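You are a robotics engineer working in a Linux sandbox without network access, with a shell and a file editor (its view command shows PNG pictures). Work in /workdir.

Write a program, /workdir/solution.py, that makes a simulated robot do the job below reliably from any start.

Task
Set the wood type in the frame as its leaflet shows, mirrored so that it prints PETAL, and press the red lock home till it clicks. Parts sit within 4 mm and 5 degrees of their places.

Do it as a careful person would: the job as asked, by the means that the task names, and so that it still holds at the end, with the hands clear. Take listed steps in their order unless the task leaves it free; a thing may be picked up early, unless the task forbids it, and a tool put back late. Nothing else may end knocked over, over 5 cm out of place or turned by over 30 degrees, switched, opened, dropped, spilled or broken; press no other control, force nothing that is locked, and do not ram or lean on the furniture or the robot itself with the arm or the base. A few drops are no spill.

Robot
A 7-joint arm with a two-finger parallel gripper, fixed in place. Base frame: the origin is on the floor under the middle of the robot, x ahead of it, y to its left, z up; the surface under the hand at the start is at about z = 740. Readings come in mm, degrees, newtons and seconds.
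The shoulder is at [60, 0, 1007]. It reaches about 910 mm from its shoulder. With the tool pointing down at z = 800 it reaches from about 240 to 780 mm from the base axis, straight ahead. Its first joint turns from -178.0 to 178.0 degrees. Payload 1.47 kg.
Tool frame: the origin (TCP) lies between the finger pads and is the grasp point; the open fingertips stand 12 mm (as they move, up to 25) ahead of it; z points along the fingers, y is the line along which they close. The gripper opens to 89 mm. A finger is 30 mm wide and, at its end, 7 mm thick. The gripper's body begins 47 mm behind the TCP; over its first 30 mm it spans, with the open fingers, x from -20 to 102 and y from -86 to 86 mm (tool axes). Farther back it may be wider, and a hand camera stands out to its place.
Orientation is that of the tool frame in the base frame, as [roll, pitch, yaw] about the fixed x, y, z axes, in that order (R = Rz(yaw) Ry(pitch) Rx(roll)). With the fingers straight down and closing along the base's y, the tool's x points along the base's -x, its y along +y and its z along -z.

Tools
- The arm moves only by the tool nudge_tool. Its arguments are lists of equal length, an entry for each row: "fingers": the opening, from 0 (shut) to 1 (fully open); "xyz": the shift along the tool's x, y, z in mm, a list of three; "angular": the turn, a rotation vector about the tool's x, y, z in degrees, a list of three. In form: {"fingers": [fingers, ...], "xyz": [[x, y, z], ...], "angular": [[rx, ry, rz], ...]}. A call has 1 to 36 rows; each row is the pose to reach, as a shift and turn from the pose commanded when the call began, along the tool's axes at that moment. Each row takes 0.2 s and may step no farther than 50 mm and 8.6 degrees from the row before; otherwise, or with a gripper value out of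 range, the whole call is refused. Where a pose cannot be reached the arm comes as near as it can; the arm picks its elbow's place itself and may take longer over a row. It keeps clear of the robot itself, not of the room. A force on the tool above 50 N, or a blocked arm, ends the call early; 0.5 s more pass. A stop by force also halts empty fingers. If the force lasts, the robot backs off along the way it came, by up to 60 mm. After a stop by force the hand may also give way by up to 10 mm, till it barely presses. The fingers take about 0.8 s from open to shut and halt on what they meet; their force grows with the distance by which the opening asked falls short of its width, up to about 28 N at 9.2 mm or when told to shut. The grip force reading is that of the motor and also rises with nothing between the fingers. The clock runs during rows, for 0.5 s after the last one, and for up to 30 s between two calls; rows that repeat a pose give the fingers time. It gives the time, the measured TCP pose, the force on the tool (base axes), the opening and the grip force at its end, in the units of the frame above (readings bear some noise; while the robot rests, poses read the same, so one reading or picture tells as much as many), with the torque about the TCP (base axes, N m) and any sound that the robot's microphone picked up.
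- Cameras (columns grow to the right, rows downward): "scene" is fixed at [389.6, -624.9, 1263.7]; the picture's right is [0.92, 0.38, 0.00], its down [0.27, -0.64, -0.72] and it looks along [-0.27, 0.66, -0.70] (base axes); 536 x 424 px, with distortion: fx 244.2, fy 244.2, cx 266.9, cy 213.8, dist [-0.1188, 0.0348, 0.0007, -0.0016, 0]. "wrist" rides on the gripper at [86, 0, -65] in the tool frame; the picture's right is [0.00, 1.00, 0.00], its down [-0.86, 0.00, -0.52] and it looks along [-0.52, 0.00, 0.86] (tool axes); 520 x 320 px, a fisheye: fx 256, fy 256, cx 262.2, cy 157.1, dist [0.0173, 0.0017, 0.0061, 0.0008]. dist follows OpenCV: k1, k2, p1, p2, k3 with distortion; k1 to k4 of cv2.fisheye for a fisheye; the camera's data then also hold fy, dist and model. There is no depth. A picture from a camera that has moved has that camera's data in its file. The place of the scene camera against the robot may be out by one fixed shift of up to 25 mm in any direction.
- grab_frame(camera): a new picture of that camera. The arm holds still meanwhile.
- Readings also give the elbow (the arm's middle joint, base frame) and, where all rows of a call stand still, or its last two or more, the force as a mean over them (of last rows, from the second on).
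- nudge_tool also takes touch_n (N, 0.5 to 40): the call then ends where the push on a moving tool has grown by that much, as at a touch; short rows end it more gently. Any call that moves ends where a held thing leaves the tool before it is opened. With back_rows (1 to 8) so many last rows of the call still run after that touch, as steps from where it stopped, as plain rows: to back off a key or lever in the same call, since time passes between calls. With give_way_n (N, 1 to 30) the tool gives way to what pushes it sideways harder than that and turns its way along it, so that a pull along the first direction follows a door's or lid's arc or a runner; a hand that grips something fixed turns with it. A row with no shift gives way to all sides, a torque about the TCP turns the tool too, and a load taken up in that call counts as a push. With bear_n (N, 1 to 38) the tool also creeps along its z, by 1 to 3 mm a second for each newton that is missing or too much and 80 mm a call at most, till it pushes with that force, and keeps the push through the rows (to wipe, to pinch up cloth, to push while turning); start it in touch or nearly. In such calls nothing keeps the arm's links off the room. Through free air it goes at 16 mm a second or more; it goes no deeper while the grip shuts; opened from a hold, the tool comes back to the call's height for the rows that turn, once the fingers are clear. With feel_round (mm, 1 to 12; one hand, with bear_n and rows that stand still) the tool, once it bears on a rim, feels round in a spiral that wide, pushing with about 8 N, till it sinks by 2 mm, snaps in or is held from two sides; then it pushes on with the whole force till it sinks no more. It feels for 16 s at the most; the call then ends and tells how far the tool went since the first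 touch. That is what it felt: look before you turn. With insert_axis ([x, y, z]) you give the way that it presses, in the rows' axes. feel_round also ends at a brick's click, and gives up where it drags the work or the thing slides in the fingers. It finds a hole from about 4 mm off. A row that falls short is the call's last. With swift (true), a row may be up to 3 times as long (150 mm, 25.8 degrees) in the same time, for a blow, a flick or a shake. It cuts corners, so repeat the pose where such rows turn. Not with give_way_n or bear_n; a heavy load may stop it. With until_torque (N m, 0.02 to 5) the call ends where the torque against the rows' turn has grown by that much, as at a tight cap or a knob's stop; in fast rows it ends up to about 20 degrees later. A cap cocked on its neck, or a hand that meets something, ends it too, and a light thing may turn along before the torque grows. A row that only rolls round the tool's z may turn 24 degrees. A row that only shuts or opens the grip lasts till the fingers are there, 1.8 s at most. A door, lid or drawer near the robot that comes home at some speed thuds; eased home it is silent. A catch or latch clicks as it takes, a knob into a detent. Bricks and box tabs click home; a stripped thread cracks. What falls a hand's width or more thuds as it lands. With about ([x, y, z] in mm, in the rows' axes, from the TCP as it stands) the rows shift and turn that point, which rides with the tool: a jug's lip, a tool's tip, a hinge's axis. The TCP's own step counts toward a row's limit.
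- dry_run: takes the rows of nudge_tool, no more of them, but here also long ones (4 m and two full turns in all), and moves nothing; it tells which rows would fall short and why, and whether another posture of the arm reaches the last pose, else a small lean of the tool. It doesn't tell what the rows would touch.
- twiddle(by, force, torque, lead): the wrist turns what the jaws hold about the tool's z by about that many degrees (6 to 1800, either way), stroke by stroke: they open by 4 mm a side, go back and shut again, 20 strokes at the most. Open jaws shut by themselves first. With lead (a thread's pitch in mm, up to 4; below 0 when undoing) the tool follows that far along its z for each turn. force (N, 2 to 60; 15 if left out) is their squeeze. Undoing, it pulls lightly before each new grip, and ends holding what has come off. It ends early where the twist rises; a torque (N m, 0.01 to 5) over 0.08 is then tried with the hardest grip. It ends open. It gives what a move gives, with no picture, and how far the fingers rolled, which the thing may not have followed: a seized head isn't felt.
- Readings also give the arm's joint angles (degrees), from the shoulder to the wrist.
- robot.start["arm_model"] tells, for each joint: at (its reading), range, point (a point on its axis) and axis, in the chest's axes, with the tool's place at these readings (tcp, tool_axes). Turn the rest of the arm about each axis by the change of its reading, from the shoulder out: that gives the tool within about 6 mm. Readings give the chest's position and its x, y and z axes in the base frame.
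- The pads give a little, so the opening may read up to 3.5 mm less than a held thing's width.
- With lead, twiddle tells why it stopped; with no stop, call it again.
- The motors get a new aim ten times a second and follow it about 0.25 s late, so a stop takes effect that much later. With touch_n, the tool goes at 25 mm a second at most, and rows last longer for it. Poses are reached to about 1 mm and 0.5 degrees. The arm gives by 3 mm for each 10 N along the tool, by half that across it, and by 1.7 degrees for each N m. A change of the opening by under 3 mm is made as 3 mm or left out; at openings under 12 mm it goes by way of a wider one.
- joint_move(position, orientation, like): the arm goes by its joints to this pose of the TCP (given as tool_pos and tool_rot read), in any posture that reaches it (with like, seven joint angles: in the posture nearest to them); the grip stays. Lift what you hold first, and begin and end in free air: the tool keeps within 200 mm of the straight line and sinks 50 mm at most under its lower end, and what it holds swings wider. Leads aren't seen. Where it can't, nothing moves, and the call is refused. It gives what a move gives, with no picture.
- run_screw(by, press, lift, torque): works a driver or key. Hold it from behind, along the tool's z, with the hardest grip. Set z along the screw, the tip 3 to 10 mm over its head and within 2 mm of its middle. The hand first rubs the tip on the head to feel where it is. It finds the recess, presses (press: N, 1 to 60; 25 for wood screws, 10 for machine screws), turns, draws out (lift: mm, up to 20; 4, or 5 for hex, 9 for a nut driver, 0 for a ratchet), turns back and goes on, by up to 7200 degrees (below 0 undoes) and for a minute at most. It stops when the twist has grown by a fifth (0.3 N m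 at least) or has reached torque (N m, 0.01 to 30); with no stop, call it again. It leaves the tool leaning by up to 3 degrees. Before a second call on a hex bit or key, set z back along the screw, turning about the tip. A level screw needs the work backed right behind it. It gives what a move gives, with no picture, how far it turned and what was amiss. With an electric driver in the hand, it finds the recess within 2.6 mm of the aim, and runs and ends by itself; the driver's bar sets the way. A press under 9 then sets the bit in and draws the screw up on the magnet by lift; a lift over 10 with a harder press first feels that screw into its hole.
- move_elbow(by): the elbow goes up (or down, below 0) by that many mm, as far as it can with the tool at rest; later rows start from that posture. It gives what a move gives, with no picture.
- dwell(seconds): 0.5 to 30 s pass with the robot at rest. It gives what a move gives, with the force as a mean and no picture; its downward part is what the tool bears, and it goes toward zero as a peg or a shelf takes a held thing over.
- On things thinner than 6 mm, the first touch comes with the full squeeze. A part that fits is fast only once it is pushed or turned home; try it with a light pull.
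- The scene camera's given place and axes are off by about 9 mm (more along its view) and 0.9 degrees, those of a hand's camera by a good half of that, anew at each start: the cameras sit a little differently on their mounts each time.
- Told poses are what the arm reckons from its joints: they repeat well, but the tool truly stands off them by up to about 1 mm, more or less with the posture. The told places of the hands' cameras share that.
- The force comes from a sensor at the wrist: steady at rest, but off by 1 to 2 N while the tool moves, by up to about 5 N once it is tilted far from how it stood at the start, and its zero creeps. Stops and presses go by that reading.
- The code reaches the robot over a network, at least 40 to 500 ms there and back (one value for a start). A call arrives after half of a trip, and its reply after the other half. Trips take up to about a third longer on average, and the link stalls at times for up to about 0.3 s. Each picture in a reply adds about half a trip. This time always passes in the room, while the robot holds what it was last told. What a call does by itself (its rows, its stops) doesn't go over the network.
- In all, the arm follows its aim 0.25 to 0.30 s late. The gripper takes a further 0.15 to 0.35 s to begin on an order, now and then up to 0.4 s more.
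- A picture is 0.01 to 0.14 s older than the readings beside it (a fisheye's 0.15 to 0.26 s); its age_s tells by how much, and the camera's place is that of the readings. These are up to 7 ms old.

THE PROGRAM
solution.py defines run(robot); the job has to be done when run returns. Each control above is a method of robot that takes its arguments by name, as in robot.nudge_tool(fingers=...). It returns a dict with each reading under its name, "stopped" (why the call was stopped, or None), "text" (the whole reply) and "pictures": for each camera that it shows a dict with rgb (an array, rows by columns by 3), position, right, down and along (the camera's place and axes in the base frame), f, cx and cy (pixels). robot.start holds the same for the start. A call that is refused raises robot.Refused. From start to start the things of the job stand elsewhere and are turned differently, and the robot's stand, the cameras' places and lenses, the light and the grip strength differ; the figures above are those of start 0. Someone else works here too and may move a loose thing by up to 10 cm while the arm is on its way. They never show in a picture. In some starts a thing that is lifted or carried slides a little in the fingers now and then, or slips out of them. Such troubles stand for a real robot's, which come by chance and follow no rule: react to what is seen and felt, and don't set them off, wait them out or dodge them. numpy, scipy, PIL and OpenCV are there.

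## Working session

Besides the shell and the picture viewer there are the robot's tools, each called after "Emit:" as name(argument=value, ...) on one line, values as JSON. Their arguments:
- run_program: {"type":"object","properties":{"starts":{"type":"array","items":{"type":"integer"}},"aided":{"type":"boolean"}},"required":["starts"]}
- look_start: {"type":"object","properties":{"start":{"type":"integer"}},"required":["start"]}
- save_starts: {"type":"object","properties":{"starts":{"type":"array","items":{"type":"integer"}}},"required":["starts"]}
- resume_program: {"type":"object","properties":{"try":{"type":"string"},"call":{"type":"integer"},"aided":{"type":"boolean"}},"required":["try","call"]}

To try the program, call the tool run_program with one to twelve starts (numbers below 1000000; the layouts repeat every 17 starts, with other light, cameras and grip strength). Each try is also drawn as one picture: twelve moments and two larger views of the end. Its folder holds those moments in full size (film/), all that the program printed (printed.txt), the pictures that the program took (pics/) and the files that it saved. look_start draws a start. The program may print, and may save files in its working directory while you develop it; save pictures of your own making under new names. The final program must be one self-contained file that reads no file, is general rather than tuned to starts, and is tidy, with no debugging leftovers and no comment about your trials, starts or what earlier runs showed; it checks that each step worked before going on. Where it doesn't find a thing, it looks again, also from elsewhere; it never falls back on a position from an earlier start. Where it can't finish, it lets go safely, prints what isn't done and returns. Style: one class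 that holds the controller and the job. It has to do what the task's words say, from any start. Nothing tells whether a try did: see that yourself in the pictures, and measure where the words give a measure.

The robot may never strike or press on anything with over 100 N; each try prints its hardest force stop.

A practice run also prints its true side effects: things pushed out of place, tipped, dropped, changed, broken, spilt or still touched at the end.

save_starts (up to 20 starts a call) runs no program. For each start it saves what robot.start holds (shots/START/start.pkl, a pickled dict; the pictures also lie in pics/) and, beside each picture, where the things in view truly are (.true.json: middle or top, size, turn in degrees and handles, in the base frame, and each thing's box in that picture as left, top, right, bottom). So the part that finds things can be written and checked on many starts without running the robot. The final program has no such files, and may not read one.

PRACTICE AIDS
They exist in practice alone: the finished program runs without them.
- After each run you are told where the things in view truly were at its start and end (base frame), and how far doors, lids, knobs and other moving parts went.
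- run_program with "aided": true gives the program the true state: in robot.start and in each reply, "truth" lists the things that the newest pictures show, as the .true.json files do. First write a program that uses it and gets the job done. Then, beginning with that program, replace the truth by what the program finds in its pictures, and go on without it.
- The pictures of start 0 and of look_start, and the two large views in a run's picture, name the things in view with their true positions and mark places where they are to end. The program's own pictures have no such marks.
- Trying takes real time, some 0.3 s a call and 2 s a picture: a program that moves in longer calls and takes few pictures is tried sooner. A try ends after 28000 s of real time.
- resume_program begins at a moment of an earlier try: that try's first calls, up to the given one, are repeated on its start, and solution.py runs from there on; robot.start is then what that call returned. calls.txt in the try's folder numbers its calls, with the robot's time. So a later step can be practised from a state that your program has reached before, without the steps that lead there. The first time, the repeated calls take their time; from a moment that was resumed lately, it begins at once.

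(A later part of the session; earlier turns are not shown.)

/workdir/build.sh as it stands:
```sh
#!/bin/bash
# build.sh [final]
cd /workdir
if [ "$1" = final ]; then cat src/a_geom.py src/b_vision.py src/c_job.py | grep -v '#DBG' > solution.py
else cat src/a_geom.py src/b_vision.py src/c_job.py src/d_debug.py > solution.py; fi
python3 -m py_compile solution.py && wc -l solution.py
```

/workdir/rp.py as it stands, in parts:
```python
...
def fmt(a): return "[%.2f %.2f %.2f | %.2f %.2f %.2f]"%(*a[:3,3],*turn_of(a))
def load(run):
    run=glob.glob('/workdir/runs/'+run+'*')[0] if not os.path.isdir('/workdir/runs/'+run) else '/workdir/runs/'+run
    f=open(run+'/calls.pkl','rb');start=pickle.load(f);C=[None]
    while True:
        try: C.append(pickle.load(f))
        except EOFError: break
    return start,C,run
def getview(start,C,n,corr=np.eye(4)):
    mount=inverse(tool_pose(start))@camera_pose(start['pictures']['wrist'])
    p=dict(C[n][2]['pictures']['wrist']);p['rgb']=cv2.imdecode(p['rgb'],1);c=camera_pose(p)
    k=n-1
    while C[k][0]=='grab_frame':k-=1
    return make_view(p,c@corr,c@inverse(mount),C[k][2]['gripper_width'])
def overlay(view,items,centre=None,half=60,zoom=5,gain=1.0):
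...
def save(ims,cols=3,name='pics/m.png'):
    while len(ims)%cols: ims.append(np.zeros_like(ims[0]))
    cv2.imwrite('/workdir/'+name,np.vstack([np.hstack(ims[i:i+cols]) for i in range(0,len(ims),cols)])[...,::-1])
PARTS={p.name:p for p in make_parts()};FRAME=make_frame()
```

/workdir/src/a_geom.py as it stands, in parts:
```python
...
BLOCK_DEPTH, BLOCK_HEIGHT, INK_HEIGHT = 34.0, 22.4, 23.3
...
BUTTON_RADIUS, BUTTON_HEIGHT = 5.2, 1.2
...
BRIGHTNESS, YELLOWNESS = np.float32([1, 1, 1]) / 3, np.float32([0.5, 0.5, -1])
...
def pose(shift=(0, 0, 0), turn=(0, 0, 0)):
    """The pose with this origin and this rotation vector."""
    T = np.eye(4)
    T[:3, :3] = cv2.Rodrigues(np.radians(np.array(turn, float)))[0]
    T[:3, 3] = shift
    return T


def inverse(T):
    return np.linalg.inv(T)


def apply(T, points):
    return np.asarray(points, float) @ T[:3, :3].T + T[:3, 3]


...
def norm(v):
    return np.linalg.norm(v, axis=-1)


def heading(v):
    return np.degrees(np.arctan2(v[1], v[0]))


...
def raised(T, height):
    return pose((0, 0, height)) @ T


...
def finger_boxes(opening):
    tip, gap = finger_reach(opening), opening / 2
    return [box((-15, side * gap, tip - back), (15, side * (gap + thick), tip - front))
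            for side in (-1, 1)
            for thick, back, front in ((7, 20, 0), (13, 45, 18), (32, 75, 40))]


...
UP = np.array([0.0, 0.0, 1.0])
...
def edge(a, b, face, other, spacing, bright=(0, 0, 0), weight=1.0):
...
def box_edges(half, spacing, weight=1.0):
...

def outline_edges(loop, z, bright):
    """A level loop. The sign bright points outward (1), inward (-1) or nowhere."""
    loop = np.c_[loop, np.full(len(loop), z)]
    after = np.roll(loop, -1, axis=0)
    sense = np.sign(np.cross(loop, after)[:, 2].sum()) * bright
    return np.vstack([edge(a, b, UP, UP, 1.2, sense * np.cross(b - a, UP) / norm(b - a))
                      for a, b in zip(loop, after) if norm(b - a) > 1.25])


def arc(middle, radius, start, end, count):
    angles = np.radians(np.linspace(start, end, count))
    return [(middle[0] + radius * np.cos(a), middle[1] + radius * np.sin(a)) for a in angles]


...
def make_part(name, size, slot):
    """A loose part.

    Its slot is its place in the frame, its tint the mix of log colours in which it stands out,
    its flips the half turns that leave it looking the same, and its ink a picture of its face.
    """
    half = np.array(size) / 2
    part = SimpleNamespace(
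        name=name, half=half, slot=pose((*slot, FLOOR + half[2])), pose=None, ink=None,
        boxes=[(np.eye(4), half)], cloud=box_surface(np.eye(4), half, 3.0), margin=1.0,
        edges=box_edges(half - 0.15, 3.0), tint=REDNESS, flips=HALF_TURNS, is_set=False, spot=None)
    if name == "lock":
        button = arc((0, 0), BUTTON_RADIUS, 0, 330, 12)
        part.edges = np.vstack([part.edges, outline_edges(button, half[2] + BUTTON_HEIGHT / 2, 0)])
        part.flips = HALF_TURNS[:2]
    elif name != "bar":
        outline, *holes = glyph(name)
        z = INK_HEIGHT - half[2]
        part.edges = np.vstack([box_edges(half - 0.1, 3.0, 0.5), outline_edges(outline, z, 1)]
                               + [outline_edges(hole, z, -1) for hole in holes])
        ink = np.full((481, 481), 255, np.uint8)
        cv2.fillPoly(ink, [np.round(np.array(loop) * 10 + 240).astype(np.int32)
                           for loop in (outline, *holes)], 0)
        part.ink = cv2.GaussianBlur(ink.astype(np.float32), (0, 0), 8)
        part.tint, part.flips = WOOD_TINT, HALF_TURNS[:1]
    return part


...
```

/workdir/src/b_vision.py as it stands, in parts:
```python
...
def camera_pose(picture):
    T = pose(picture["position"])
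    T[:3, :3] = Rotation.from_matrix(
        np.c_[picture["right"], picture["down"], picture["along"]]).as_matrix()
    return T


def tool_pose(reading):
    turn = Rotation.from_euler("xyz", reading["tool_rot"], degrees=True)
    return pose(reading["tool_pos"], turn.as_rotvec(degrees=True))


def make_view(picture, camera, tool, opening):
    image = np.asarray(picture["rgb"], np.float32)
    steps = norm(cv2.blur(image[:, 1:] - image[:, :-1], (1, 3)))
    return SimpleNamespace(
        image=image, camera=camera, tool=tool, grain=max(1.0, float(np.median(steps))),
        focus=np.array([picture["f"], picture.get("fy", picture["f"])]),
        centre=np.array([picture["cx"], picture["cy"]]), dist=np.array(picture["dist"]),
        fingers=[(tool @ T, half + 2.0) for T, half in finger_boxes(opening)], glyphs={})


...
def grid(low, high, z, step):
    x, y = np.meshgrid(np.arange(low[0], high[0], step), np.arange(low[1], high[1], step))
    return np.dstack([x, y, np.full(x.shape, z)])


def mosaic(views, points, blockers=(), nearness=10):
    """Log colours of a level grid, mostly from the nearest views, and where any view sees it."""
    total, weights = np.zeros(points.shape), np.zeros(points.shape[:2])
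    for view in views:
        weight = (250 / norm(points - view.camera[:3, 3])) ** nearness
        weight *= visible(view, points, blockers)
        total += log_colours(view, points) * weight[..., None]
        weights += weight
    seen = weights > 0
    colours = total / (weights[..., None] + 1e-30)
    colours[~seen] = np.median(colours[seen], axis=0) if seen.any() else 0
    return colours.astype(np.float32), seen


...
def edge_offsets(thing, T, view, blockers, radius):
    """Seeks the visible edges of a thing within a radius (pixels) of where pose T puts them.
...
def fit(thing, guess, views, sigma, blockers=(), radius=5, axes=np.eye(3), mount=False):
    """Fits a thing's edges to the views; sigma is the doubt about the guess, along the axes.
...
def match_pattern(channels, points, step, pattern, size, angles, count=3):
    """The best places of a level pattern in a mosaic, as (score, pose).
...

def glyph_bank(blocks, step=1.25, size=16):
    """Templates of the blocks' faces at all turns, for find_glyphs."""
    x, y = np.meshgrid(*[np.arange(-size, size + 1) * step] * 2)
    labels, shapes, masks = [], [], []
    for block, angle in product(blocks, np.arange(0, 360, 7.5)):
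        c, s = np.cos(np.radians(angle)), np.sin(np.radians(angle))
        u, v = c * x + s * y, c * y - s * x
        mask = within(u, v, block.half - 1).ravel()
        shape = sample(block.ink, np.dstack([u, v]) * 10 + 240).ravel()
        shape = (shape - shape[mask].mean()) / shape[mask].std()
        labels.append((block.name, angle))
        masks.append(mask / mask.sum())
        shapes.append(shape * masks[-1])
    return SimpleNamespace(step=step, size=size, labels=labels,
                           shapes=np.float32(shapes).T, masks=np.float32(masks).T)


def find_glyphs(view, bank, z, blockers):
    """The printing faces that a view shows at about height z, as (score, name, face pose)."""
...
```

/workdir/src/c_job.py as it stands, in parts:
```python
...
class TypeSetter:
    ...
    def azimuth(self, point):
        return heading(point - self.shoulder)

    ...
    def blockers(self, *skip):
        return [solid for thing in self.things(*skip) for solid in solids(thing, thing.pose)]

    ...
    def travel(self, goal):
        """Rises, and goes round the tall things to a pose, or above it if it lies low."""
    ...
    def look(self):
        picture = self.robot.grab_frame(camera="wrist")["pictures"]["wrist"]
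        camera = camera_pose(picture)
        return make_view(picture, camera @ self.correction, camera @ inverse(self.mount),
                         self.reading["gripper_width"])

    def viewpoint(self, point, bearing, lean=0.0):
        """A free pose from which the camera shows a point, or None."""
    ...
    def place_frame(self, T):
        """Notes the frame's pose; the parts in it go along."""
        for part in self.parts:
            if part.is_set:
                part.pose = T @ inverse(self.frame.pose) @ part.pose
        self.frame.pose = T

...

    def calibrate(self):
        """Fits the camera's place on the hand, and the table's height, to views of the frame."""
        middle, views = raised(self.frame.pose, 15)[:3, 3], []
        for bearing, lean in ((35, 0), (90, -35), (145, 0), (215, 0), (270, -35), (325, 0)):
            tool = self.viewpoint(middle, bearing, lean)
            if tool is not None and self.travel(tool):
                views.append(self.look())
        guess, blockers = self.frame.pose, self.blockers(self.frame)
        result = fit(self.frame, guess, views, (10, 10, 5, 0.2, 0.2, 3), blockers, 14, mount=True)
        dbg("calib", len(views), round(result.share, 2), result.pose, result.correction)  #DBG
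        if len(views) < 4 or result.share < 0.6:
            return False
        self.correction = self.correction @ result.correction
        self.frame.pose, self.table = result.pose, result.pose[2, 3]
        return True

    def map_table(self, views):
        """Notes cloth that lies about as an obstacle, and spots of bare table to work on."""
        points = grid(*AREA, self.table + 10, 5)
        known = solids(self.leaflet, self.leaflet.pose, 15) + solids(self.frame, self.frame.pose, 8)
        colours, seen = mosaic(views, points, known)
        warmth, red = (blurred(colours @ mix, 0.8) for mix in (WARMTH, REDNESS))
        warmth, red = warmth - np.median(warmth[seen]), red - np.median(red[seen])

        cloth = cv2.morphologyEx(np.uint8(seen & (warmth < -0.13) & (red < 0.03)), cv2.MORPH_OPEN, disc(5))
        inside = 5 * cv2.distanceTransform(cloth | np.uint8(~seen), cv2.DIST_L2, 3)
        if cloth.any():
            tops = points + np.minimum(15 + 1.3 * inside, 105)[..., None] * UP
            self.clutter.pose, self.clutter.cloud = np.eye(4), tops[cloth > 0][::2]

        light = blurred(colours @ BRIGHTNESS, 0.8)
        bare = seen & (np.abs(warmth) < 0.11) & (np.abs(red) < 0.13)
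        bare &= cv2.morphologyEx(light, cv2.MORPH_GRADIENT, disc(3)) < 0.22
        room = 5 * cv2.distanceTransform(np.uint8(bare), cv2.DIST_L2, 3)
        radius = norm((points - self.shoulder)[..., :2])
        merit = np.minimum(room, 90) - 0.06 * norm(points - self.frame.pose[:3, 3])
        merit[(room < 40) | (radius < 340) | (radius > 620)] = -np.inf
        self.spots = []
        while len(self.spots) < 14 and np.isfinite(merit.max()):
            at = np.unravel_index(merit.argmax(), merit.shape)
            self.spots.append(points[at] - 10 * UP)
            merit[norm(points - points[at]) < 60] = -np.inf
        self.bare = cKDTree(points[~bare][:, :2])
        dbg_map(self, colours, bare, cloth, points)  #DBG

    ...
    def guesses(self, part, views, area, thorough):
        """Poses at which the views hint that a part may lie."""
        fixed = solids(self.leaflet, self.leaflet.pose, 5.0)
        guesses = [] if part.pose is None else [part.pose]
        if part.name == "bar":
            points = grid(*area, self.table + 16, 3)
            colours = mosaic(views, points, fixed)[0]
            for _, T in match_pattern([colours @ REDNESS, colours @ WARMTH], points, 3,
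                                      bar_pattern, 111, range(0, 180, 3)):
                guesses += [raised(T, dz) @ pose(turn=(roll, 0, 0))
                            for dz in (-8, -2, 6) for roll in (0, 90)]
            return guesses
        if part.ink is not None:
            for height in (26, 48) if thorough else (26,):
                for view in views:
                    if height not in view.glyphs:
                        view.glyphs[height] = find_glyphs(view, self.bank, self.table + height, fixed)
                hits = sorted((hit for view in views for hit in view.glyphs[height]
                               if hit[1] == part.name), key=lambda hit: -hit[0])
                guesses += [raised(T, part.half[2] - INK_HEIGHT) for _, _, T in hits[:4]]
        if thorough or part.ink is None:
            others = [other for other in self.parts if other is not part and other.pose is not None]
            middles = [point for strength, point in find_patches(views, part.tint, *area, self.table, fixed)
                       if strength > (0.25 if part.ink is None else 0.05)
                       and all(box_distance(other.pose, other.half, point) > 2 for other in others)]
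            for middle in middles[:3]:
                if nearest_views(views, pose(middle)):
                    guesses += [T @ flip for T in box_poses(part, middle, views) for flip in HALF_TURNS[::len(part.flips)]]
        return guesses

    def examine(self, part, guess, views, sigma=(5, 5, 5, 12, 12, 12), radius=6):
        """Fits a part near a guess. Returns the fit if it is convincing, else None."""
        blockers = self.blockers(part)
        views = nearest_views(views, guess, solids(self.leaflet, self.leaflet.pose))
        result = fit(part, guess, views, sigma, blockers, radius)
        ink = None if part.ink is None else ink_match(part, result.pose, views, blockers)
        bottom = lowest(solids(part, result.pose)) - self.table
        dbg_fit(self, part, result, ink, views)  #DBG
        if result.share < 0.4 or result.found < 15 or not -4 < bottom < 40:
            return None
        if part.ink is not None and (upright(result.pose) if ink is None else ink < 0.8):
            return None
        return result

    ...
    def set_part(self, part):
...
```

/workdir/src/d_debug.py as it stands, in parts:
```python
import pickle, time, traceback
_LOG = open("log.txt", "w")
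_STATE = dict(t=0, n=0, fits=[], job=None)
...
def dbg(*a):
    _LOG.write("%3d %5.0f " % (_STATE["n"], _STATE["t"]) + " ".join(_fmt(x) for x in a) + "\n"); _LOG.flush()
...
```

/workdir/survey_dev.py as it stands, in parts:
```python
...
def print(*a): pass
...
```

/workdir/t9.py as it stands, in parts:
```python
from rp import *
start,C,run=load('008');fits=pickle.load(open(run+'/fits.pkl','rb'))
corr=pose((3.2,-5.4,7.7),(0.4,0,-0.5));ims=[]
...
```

View /workdir/pics/m.png

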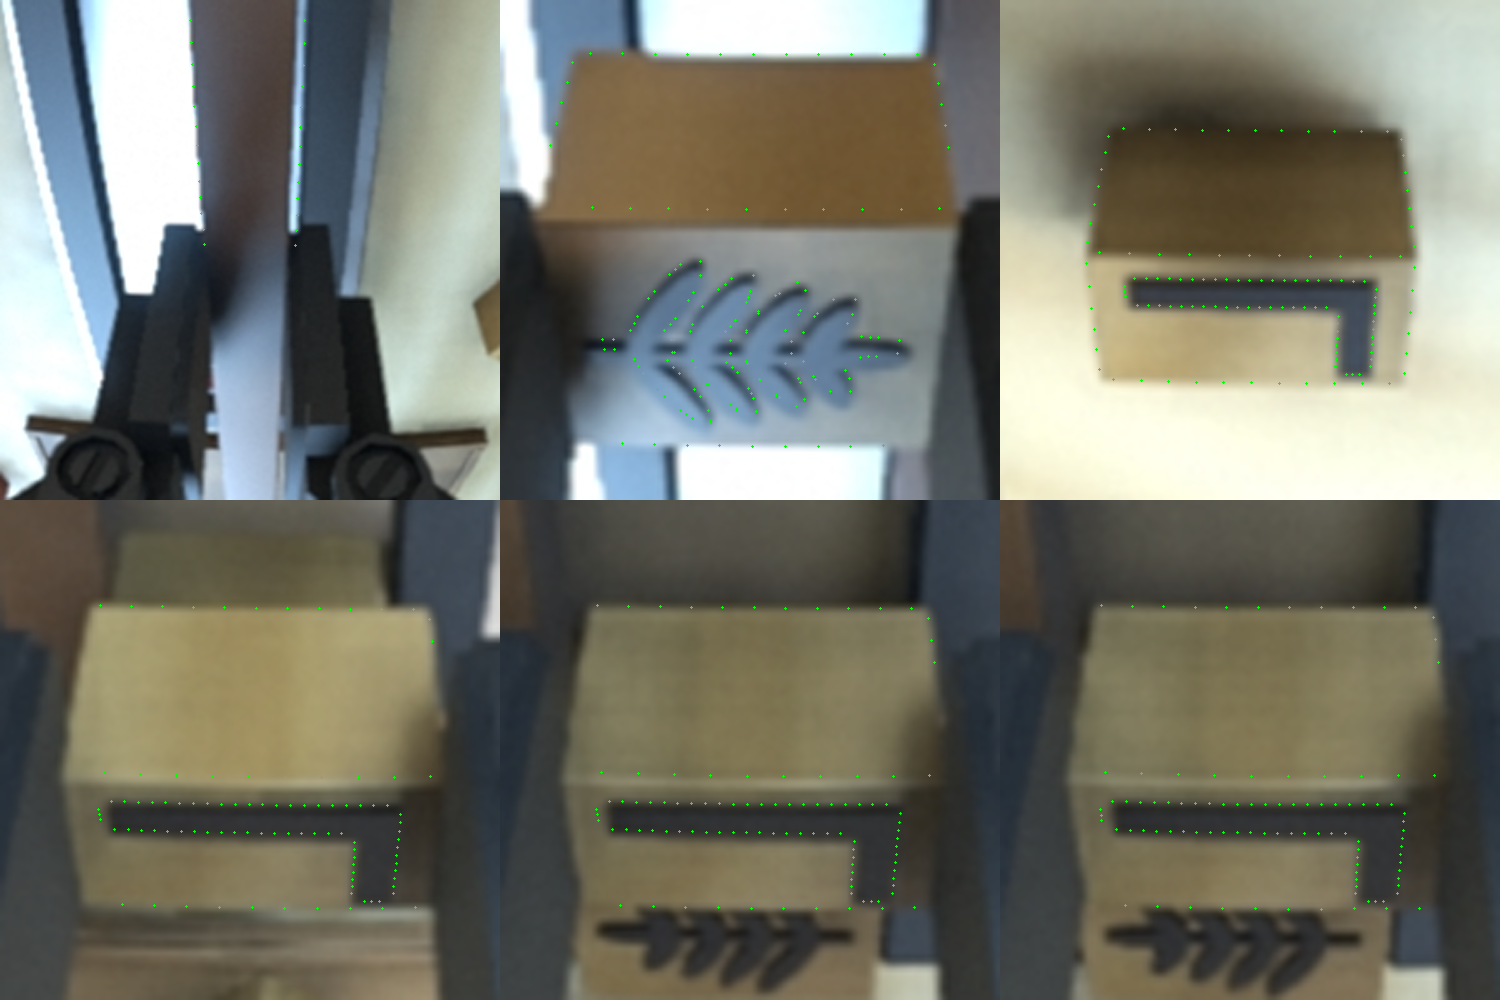

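```bash
cd /workdir && python3 - <<'E'
a=open('src/a_geom.py').read()
old=a[a.index('def outline_edges'):a.index('def arc(')]
a=a.replace(old,'''def relief_edges(loop, base, top, hole=False, dark=True):
    """A raised outline, seen at its base from outside and at its top from behind."""
    after, rows = np.roll(loop, -1, axis=0), []
    sense = np.sign(np.sum(loop * after[:, ::-1] * (1, -1))) * (-1 if hole else 1)
    for a, b in zip(np.array(loop), after):
        out = sense * np.cross(np.r_[b - a, 0], UP) / norm(b - a)
        for z, side in ((base, out), (top, -out)) if norm(b - a) > 1.25 else ():
            rows.append(edge((*a, z), (*b, z), side + 0.15 * UP, side + 0.15 * UP, 1.2, out * dark))
    return np.vstack(rows)


''')
a=a.replace("outline_edges(button, half[2] + BUTTON_HEIGHT / 2, 0)])","relief_edges(button, half[2], half[2] + BUTTON_HEIGHT, dark=False)])")
a=a.replace('''        z = INK_HEIGHT - half[2]
        part.edges = np.vstack([box_edges(half - 0.1, 3.0, 0.5), outline_edges(outline, z, 1)]
                               + [outline_edges(hole, z, -1) for hole in holes])''','''        levels = half[2], INK_HEIGHT - half[2]
        part.edges = np.vstack([box_edges(half - 0.1, 2.0), relief_edges(outline, *levels)]
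                               + [relief_edges(hole, *levels, hole=True) for hole in holes])''')
open('src/a_geom.py','w').write(a)
b=open('src/b_vision.py').read()
b=b.replace("for T, half in finger_boxes(opening)], glyphs={})","for T, half in finger_boxes(opening + 4.6)], glyphs={})")
open('src/b_vision.py','w').write(b)
E
grep -n "seen\|PLAN\|offset" runs/008_start0/log.txt | sed -n 10,200p | cut -c1-150 | grep -v PLAN | head -60
cat > t10.py <<'E'
from rp import *
import rp
from scipy.optimize import least_squares
# joint fit of the model's sizes on close multi-view sets (start 14 data + run 008)
C14=np.load('C14.npy');MOUNT=pose((86,0,-65))@pose(turn=(0,-31.1,0))@pose(turn=(0,0,90))
start,C,run=load('008');fits=pickle.load(open(run+'/fits.pkl','rb'))
# recalibrate
V=[getview(start,C,n) for n in range(25,36,2)]
r=fit(FRAME,pose((546,-35.5,740),(0,0,-87.6)),V,(10,10,5,.2,.2,3),[],14,mount=True);corr=r.correction;print(fmt(r.pose),fmt(corr),r.share)
for sc in (0.98,0.99,1,1.01,1.02):
    W=[SimpleNamespace(**{**vars(v),'focus':v.focus*sc}) for v in V+[getview(start,C,n) for n in (3,5,7,9,15,17,19,21) if C[n][0]=='grab_frame']]
    q=fit(FRAME,r.pose,W,(10,10,5,.2,.2,3),[],14,mount=True)
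    res=[edge_offsets(FRAME,q.pose,SimpleNamespace(**{**vars(v),'camera':v.camera@q.correction}),[],1.5) for v in W]
    o=np.concatenate([x[2] for x in res]);w=np.concatenate([x[3]*x[4] for x in res])
    print(sc,fmt(q.pose),fmt(q.correction),'%.3f %.4f'%(q.share,np.sqrt((w*np.minimum(o**2,.5)).sum()/w.sum())))
E
python3 t10.py
```

```text
14: 39    76 seen bar 2 0.91 313 [610.5 -295.3 753.1 | -0.4 -0.7 89.9] up (2, np.float64(1.0)) tilt 0.7
40: 72   135 seen bar 2 0.92 321 [401.4 12.6 746.8 | -0.5 -1.0 118.8] up (2, np.float64(1.0)) tilt 0.9
51: 90   172 seen bar 2 0.97 278 [563.7 -34.8 757.3 | -1.0 -1.3 92.2] up (2, np.float64(1.0)) tilt 1.4
53: 90   172   offset bar [-0.1 -0.3 -0.1 | 0.1 -0.1 -0.2]
54: 94   180 seen fern 2 0.83 178 [520.5 -295.3 757.1 | -0.6 -0.2 -89.8] up (2, np.float64(1.0)) tilt 0.5
64:112   215 seen fern 2 0.84 186 [536.1 41.8 761.3 | 0.1 -0.6 -88.1] up (2, np.float64(1.0)) tilt 0.6
66:112   215   offset fern [1.3 0.9 0.7 | 0.1 -0.0 -0.4]
67:116   222 seen L 2 0.95 173 [415.9 -111.7 750.9 | 0.6 -0.4 21.0] up (2, np.float64(1.0)) tilt 0.7
96:151   289 seen L 2 0.97 195 [399.7 17.1 751.3 | -0.2 -0.5 -87.5] up (2, np.float64(1.0)) tilt 0.4
125:186   352 seen L 2 0.96 193 [399.5 16.6 751.8 | -0.3 -0.3 -87.6] up (2, np.float64(1.0)) tilt 0.4
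154:221   415 seen L 2 0.95 189 [399.1 17.6 751.5 | 0.0 -0.3 -87.6] up (2, np.float64(1.0)) tilt 0.3
165:239   449 seen L 2 0.93 151 [534.5 18.7 761.3 | -1.1 0.5 -86.9] up (2, np.float64(1.0)) tilt 1.1
167:239   449   offset L [-0.0 -0.8 0.9 | -0.0 -0.1 0.5]
168:243   458 seen A 2 0.92 243 [596.6 303.0 757.7 | -0.0 0.4 -45.6] up (2, np.float64(1.0)) tilt 0.4
197:278   522 seen A 2 0.96 252 [399.5 15.9 751.4 | 0.3 -0.2 -83.9] up (2, np.float64(1.0)) tilt 0.3
226:313   586 seen A 2 0.96 254 [400.0 15.9 751.2 | 0.2 -0.1 -83.9] up (2, np.float64(1.0)) tilt 0.2
255:348   649 seen A 2 0.96 253 [399.0 15.9 751.0 | 0.1 -0.3 -83.6] up (2, np.float64(1.0)) tilt 0.3
284:383   712 seen A 2 0.96 253 [399.5 15.6 751.4 | -0.1 -0.1 -83.9] up (2, np.float64(1.0)) tilt 0.1
313:418   776 seen A 2 0.96 253 [398.8 15.9 751.5 | 0.2 -0.2 -84.2] up (2, np.float64(1.0)) tilt 0.2
351:446   824 seen A 2 0.45 103 [531.0 -5.6 753.0 | 3.7 7.5 -87.4] up (2, np.float64(1.0)) tilt 7.6
353:446   824   offset A [0.9 -4.5 -7.4 | -2.3 7.2 -0.4]
355:450   842 seen E 2 0.76 198 [654.2 -88.7 751.3 | 0.5 -0.6 59.2] up (2, np.float64(1.0)) tilt 0.7
359:465   874 seen A 2 0.54 126 [540.2 -16.3 756.1 | 0.7 -8.5 -85.2] up (2, np.float64(1.0)) tilt 7.8
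361:465   874   offset A [12.1 3.8 -4.6 | 5.9 -5.1 1.7]
364:473   904 seen A 2 0.56 130 [539.4 -8.0 756.6 | 8.1 1.0 -89.6] up (2, np.float64(1.0)) tilt 7.4
366:473   904   offset A [3.6 3.4 -4.0 | 4.7 5.7 -2.7]
370:488   945 seen A 2 0.95 250 [396.0 73.8 751.4 | 0.4 -0.0 -75.2] up (2, np.float64(1.0)) tilt 0.4
399:523  1009 seen A 2 0.95 251 [393.4 75.8 751.7 | 0.5 0.1 -74.0] up (2, np.float64(1.0)) tilt 0.5
428:558  1073 seen A 2 0.94 249 [393.6 75.7 751.4 | 0.1 -0.1 -73.7] up (2, np.float64(1.0)) tilt 0.1
457:593  1136 seen A 2 0.97 255 [394.4 75.4 751.3 | 0.4 -0.1 -73.3] up (2, np.float64(1.0)) tilt 0.4
486:628  1200 seen A 2 0.95 250 [393.3 75.2 751.3 | 0.4 -0.1 -73.2] up (2, np.float64(1.0)) tilt 0.4
[546.04 -35.71 736.21 | 1.37 0.90 -87.23] [-0.86 -9.43 8.09 | -1.03 1.20 -0.33] 0.42784153092492916
0.98 [545.90 -35.50 734.42 | 1.55 0.02 -86.79] [2.59 -5.55 8.78 | -0.25 -0.36 -1.48] 0.425 0.5148
0.99 [546.00 -35.56 734.87 | 1.90 0.81 -87.08] [3.43 -2.60 7.71 | 0.74 -0.52 -1.35] 0.428 0.5436
1 [545.97 -35.48 735.02 | 1.64 0.79 -87.20] [3.28 -2.02 6.07 | 0.95 -0.44 -1.27] 0.446 0.5439
1.01 [545.94 -35.40 735.01 | 1.29 0.65 -87.22] [2.82 -2.11 4.49 | 0.95 -0.28 -1.24] 0.445 0.5421
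1.02 [545.93 -35.32 735.15 | 1.07 0.38 -87.27] [2.01 -2.39 2.75 | 0.89 -0.03 -1.21] 0.459 0.5350
```

```bash
cd /workdir && sed -n 335,370p runs/008_start0/log.txt | cut -c1-140; cat > t9.py <<'E'
from rp import *
start,C,run=load('008');fits=pickle.load(open(run+'/fits.pkl','rb'))
corr=pose((3.2,-5.4,7.7),(0.4,0,-0.5));ims=[]
for f in fits:
    if f[0] in(446,465): print(f[0],f[1],fmt(f[2]),'%.2f %.0f'%f[3:5],f[5])
f=[f for f in fits if f[0]==446][0]
for n in (444,446,465):
    v=getview(start,C,n,corr)
    ims.append(overlay(v,[(PARTS[f[1]],f[2],(0,255,0))],f[2][:3,3],83,3))
save(ims)
E
python3 t9.py
```

```text
441   814   held 0.71 78 [0.1 -0.0 -2.4 | -0.0 -1.1 -0.0]
441   814   track 0.98 124 [-0.0 -0.2 -0.1 | -0.0 0.0 -0.0]
442   816   stop stopped in row 6: the held thing left the tool; the commanded pose is now the measured one 9.5 0.3 [-0.2, 0.0, -0.1] 24.4
442   816 LOST A [532.2 -10.1 812.4] time_s: 816.0
tool_pos: [532.2, -10.1, 812.4]
tool_rot: [180.0, -0.1, -86.8]
contact_force: [-0.2, 0.0, -0.1]
ft_torque: [0.02, 0.0, -0.02]
gripper_width: 24.4
grip_force: 0.1
joint angles: [41.9, 19.4, -43.7, 126.7, 20.5, 40.8, 70.9]
elbow: [183.0, 62.0, 1271.0]
joints allow a turn about the tool's z of: [130.0, -260.0]
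chest position: [0.1, 0.0, 1006.9]
chest axes: [[1.0, 0.0, 0.0], [0.0, 1.0, 0.0], [0.0, 0.0, 1.0]]
stopped in row 6: the held thing left the tool; the commanded pose is now the measured one
446   824 seen A 2 0.45 103 [531.0 -5.6 753.0 | 3.7 7.5 -87.4] up (2, np.float64(1.0)) tilt 7.6
446   824   track 0.62 350 [-0.3 -0.1 -0.0 | 0.0 0.0 -0.0]
446   824   offset A [0.9 -4.5 -7.4 | -2.3 7.2 -0.4]
446   824 PLAN A none
450   842 seen E 2 0.76 198 [654.2 -88.7 751.3 | 0.5 -0.6 59.2] up (2, np.float64(1.0)) tilt 0.7
453   848   refine [-0.1 -0.1 -0.0 | -0.0 0.1 0.0]
455   853   grip E 34.0 34.1 24.7 [0.1, 0.3, -0.4]
459   863   stop stopped in row 7: the force on the tool changed by as much as was asked; the commanded pose now lies on the row's line, as 
465   874 seen A 2 0.54 126 [540.2 -16.3 756.1 | 0.7 -8.5 -85.2] up (2, np.float64(1.0)) tilt 7.8
465   874   track 0.72 430 [0.0 0.3 0.2 | -0.1 -0.0 0.1]
465   874   offset A [12.1 3.8 -4.6 | 5.9 -5.1 1.7]
465   874 PLAN A put [395.   75.  750.5] w 34.0 open 48.0 lean 48 q [ 16.3  25.4   0.  122.4 -59.8  58.  149.1] [ 33.7   8.5   0.  146.3 -54
469   896 gone A
473   904 seen A 2 0.56 130 [539.4 -8.0 756.6 | 8.1 1.0 -89.6] up (2, np.float64(1.0)) tilt 7.4
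473   904   track 0.65 386 [0.1 0.0 0.1 | -0.0 0.0 -0.0]
473   904   offset A [3.6 3.4 -4.0 | 4.7 5.7 -2.7]
473   904 PLAN A put [395.   75.  750.5] w 34.0 open 48.0 lean 36 q [ 12.6  22.5   0.  122.6 -48.9  51.5 141.1] [ 34.4  10.5   0.  143.3 -49
476   920   refine [2.2 -2.3 0.5 | -0.2 0.1 1.6]
478   925   grip A 34.0 34.8 26.3 [-0.3, -0.2, 3.4]
488   945 seen A 2 0.95 250 [396.0 73.8 751.4 | 0.4 -0.0 -75.2] up (2, np.float64(1.0)) tilt 0.4
446 A [532.37 -5.80 752.95 | 5.19 4.26 -87.97] 0.43 99 0.9040428400039673
446 A [531.04 -5.61 753.04 | 3.70 7.52 -87.39] 0.45 103 0.9491688013076782
446 A [529.52 -18.07 753.19 | -13.45 0.06 -90.12] 0.44 102 0.9250795245170593
465 A [532.39 -5.21 753.81 | 3.43 2.69 -85.19] 0.16 34 -0.14307749271392822
465 A [540.17 -16.33 756.08 | 0.74 -8.53 -85.19] 0.54 126 0.9569424390792847
465 A [532.45 -15.64 756.08 | -7.76 -2.38 -88.82] 0.46 108 0.9322541952133179
```

View /workdir/pics/m.png

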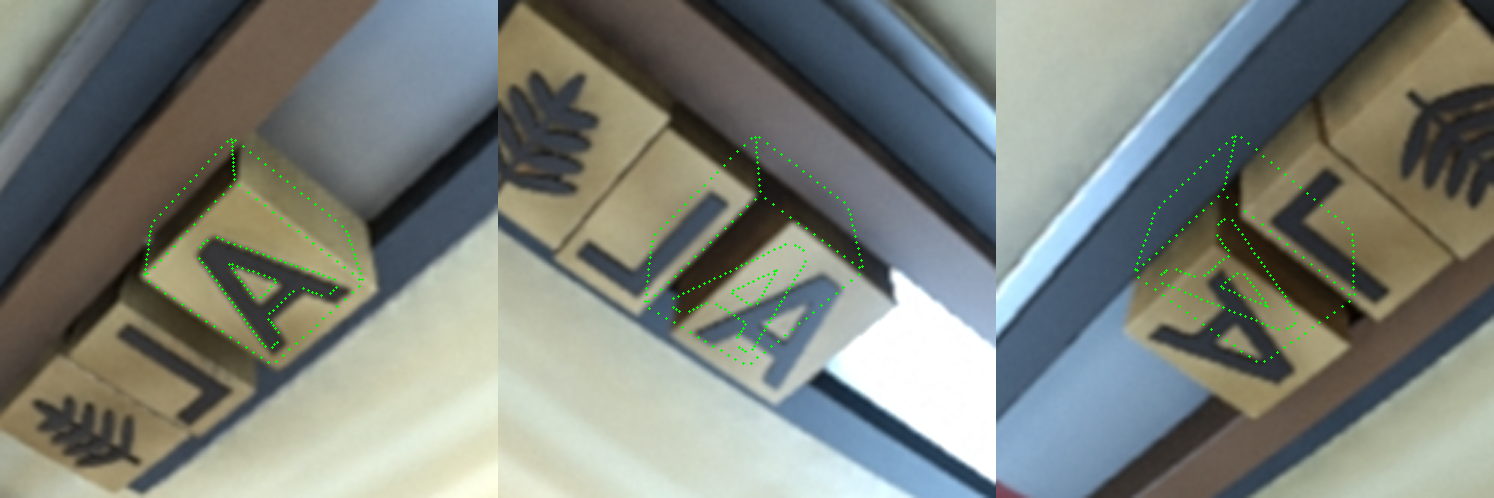

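```bash
cd /workdir && python3 - <<'E'
c=open('src/c_job.py').read()
old=c[c.index('    def calibrate(self):'):c.index('    def map_table')]
new='''    def calibrate(self):
        """Fits the camera's place on the hand, and the table's height, to views of the frame."""
        middle, views = raised(self.frame.pose, 15)[:3, 3], []
        for bearing, lean in ((35, 0), (90, -35), (145, 0), (215, 0), (270, -35), (325, 0)):
            behind = apply(pose(turn=(0, 0, self.azimuth(middle) + bearing)), (0 if lean else -25, 0, 0))
            tool = self.viewpoint(middle + behind, bearing, lean)
            if tool is not None and self.travel(tool):
                views.append(self.look())
        if len(views) < 4:
            return False
        result = fit_mount(self.frame, views, self.blockers(self.frame))
        dbg("calib", len(views), round(result.share, 2), result.pose, result.correction)  #DBG
        if result.share < 0.6:
            return False
        self.correction, self.frame.pose, self.table = result.correction, result.pose, result.pose[2, 3]
        return True

'''
c=c.replace(old,new)
old=c[c.index("            for height in (26, 48) if thorough"):c.index("        if thorough or part.ink is None:")]
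new='''            for view in views:
                if view.glyphs is None:
                    view.glyphs = find_glyphs(view, self.bank, self.table + 28, fixed)
            hits = [(score, view.camera[:3, 3], T) for view in views
                    for score, name, T in view.glyphs if name == part.name]
            for _, eye, T in sorted(hits, key=lambda hit: -hit[0])[:3]:
                sight = (eye - T[:3, 3]) / (eye[2] - T[2, 3])
                guesses += [pose(rise * sight + (part.half[2] - INK_HEIGHT) * UP) @ T
                            for rise in ((-4, 2, 8, 14, 21, 28) if thorough else (-2, 5))]
'''
c=c.replace(old,new)
c=c.replace("if result.share < 0.4 or result.found < 15 or not -4","if result.share < 0.55 or result.found < 15 or not -4")
c=c.replace("        bare = seen & (np.abs(warmth) < 0.11) & (np.abs(red) < 0.13)\n","        bare = seen & (np.abs(warmth) < 0.11) & (np.abs(red) < 0.13)\n")
c=c.replace("            for part in self.parts:\n                self.set_part(part)","            if STOP == 'explore': return  #DBG\n            for part in self.parts:\n                self.set_part(part)")
open('src/c_job.py','w').write(c)
b=open('src/b_vision.py').read()
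b=b.replace("glyphs={})","glyphs=None)")
b=b.replace('''def glyph_bank(''','''def fit_mount(frame, views, blockers):
    """Fits the frame and the camera's place on the hand, starting where the sights of it meet."""
    middle, rows = raised(frame.pose, 15)[:3, 3], []
    points, yaw = grid(middle - 150, middle + 150, middle[2], 2.5), heading(frame.pose[:3, 0])
    for view in views:
        colours, eye = mosaic([view], points, blockers)[0], view.camera[:3, 3]
        _, T = match_pattern([colours @ BRIGHTNESS, colours @ YELLOWNESS], points, 2.5,
                             frame_pattern, 144, yaw + np.arange(-4, 5, 2))[0]
        sight = (T[:3, 3] - eye) / norm(T[:3, 3] - eye)
        if norm(T[:3, 3] - middle) < 35:
            across = np.eye(3) - np.outer(sight, sight)
            rows.append(across @ np.c_[np.eye(3), -view.camera[:3, :3], eye - middle])
    rows = np.vstack(rows + [np.eye(6, 7) * 0.2])
    shifts = np.linalg.lstsq(rows[:, :6], rows[:, 6], rcond=None)[0]
    results = []
    for rise in (0, -4, 4):
        rough = pose(shifts[3:] + apply(pose(turn=(-31, 0, 0)), -rise * UP))
        moved = [SimpleNamespace(**{**vars(view), "camera": view.camera @ rough}) for view in views]
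        results.append(fit(frame, pose(shifts[:3] + rise * UP) @ frame.pose, moved,
                           (4, 4, 5, 0.2, 0.2, 2), blockers, 6, mount=True))
        results[-1].correction = rough @ results[-1].correction
    return max(results, key=lambda result: result.share)


def glyph_bank(''')
open('src/b_vision.py','w').write(b)
d=open('src/d_debug.py').read()
d=d.replace('_LOG = open','STOP = "explore"\n_LOG = open')
open('src/d_debug.py','w').write(d)
E
./build.sh; cat > t10.py <<'E'
from rp import *
start,C,run=load('008')
V=[getview(start,C,n) for n in range(25,36,2)]
FRAME.pose=pose((546,-35.5,740),(0,0,-87.6))
r=fit_mount(FRAME,V,[]);print(fmt(r.pose),fmt(r.correction),r.share)
M=inverse(tool_pose(start))@camera_pose(start['pictures']['wrist']);print(M[:3,:3].T@[0,0,1],apply(pose(turn=(-31,0,0)),UP))
E
python3 t10.py
```

```text
1501 solution.py
[545.84 -35.57 739.27 | 0.06 0.18 -87.64] [3.21 -5.41 7.70 | 0.45 -0.03 -0.49] 0.8033610530817329
[-0.   -0.52  0.86] [0.   0.52 0.86]
```

```bash
cd /workdir && sed -i 's|rough = pose(shifts\[3:\] + apply(pose(turn=(-31, 0, 0)), -rise \* UP))|rough = pose(shifts[3:] + rise * views[0].camera[2, :3])|' src/b_vision.py && ./build.sh && python3 t10.py
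```

```text
1501 solution.py
[545.73 -35.52 738.98 | -0.03 0.29 -87.96] [5.75 -3.84 8.06 | 0.93 -0.75 -0.09] 0.672872315838117
[-0.   -0.52  0.86] [0.   0.52 0.86]
```

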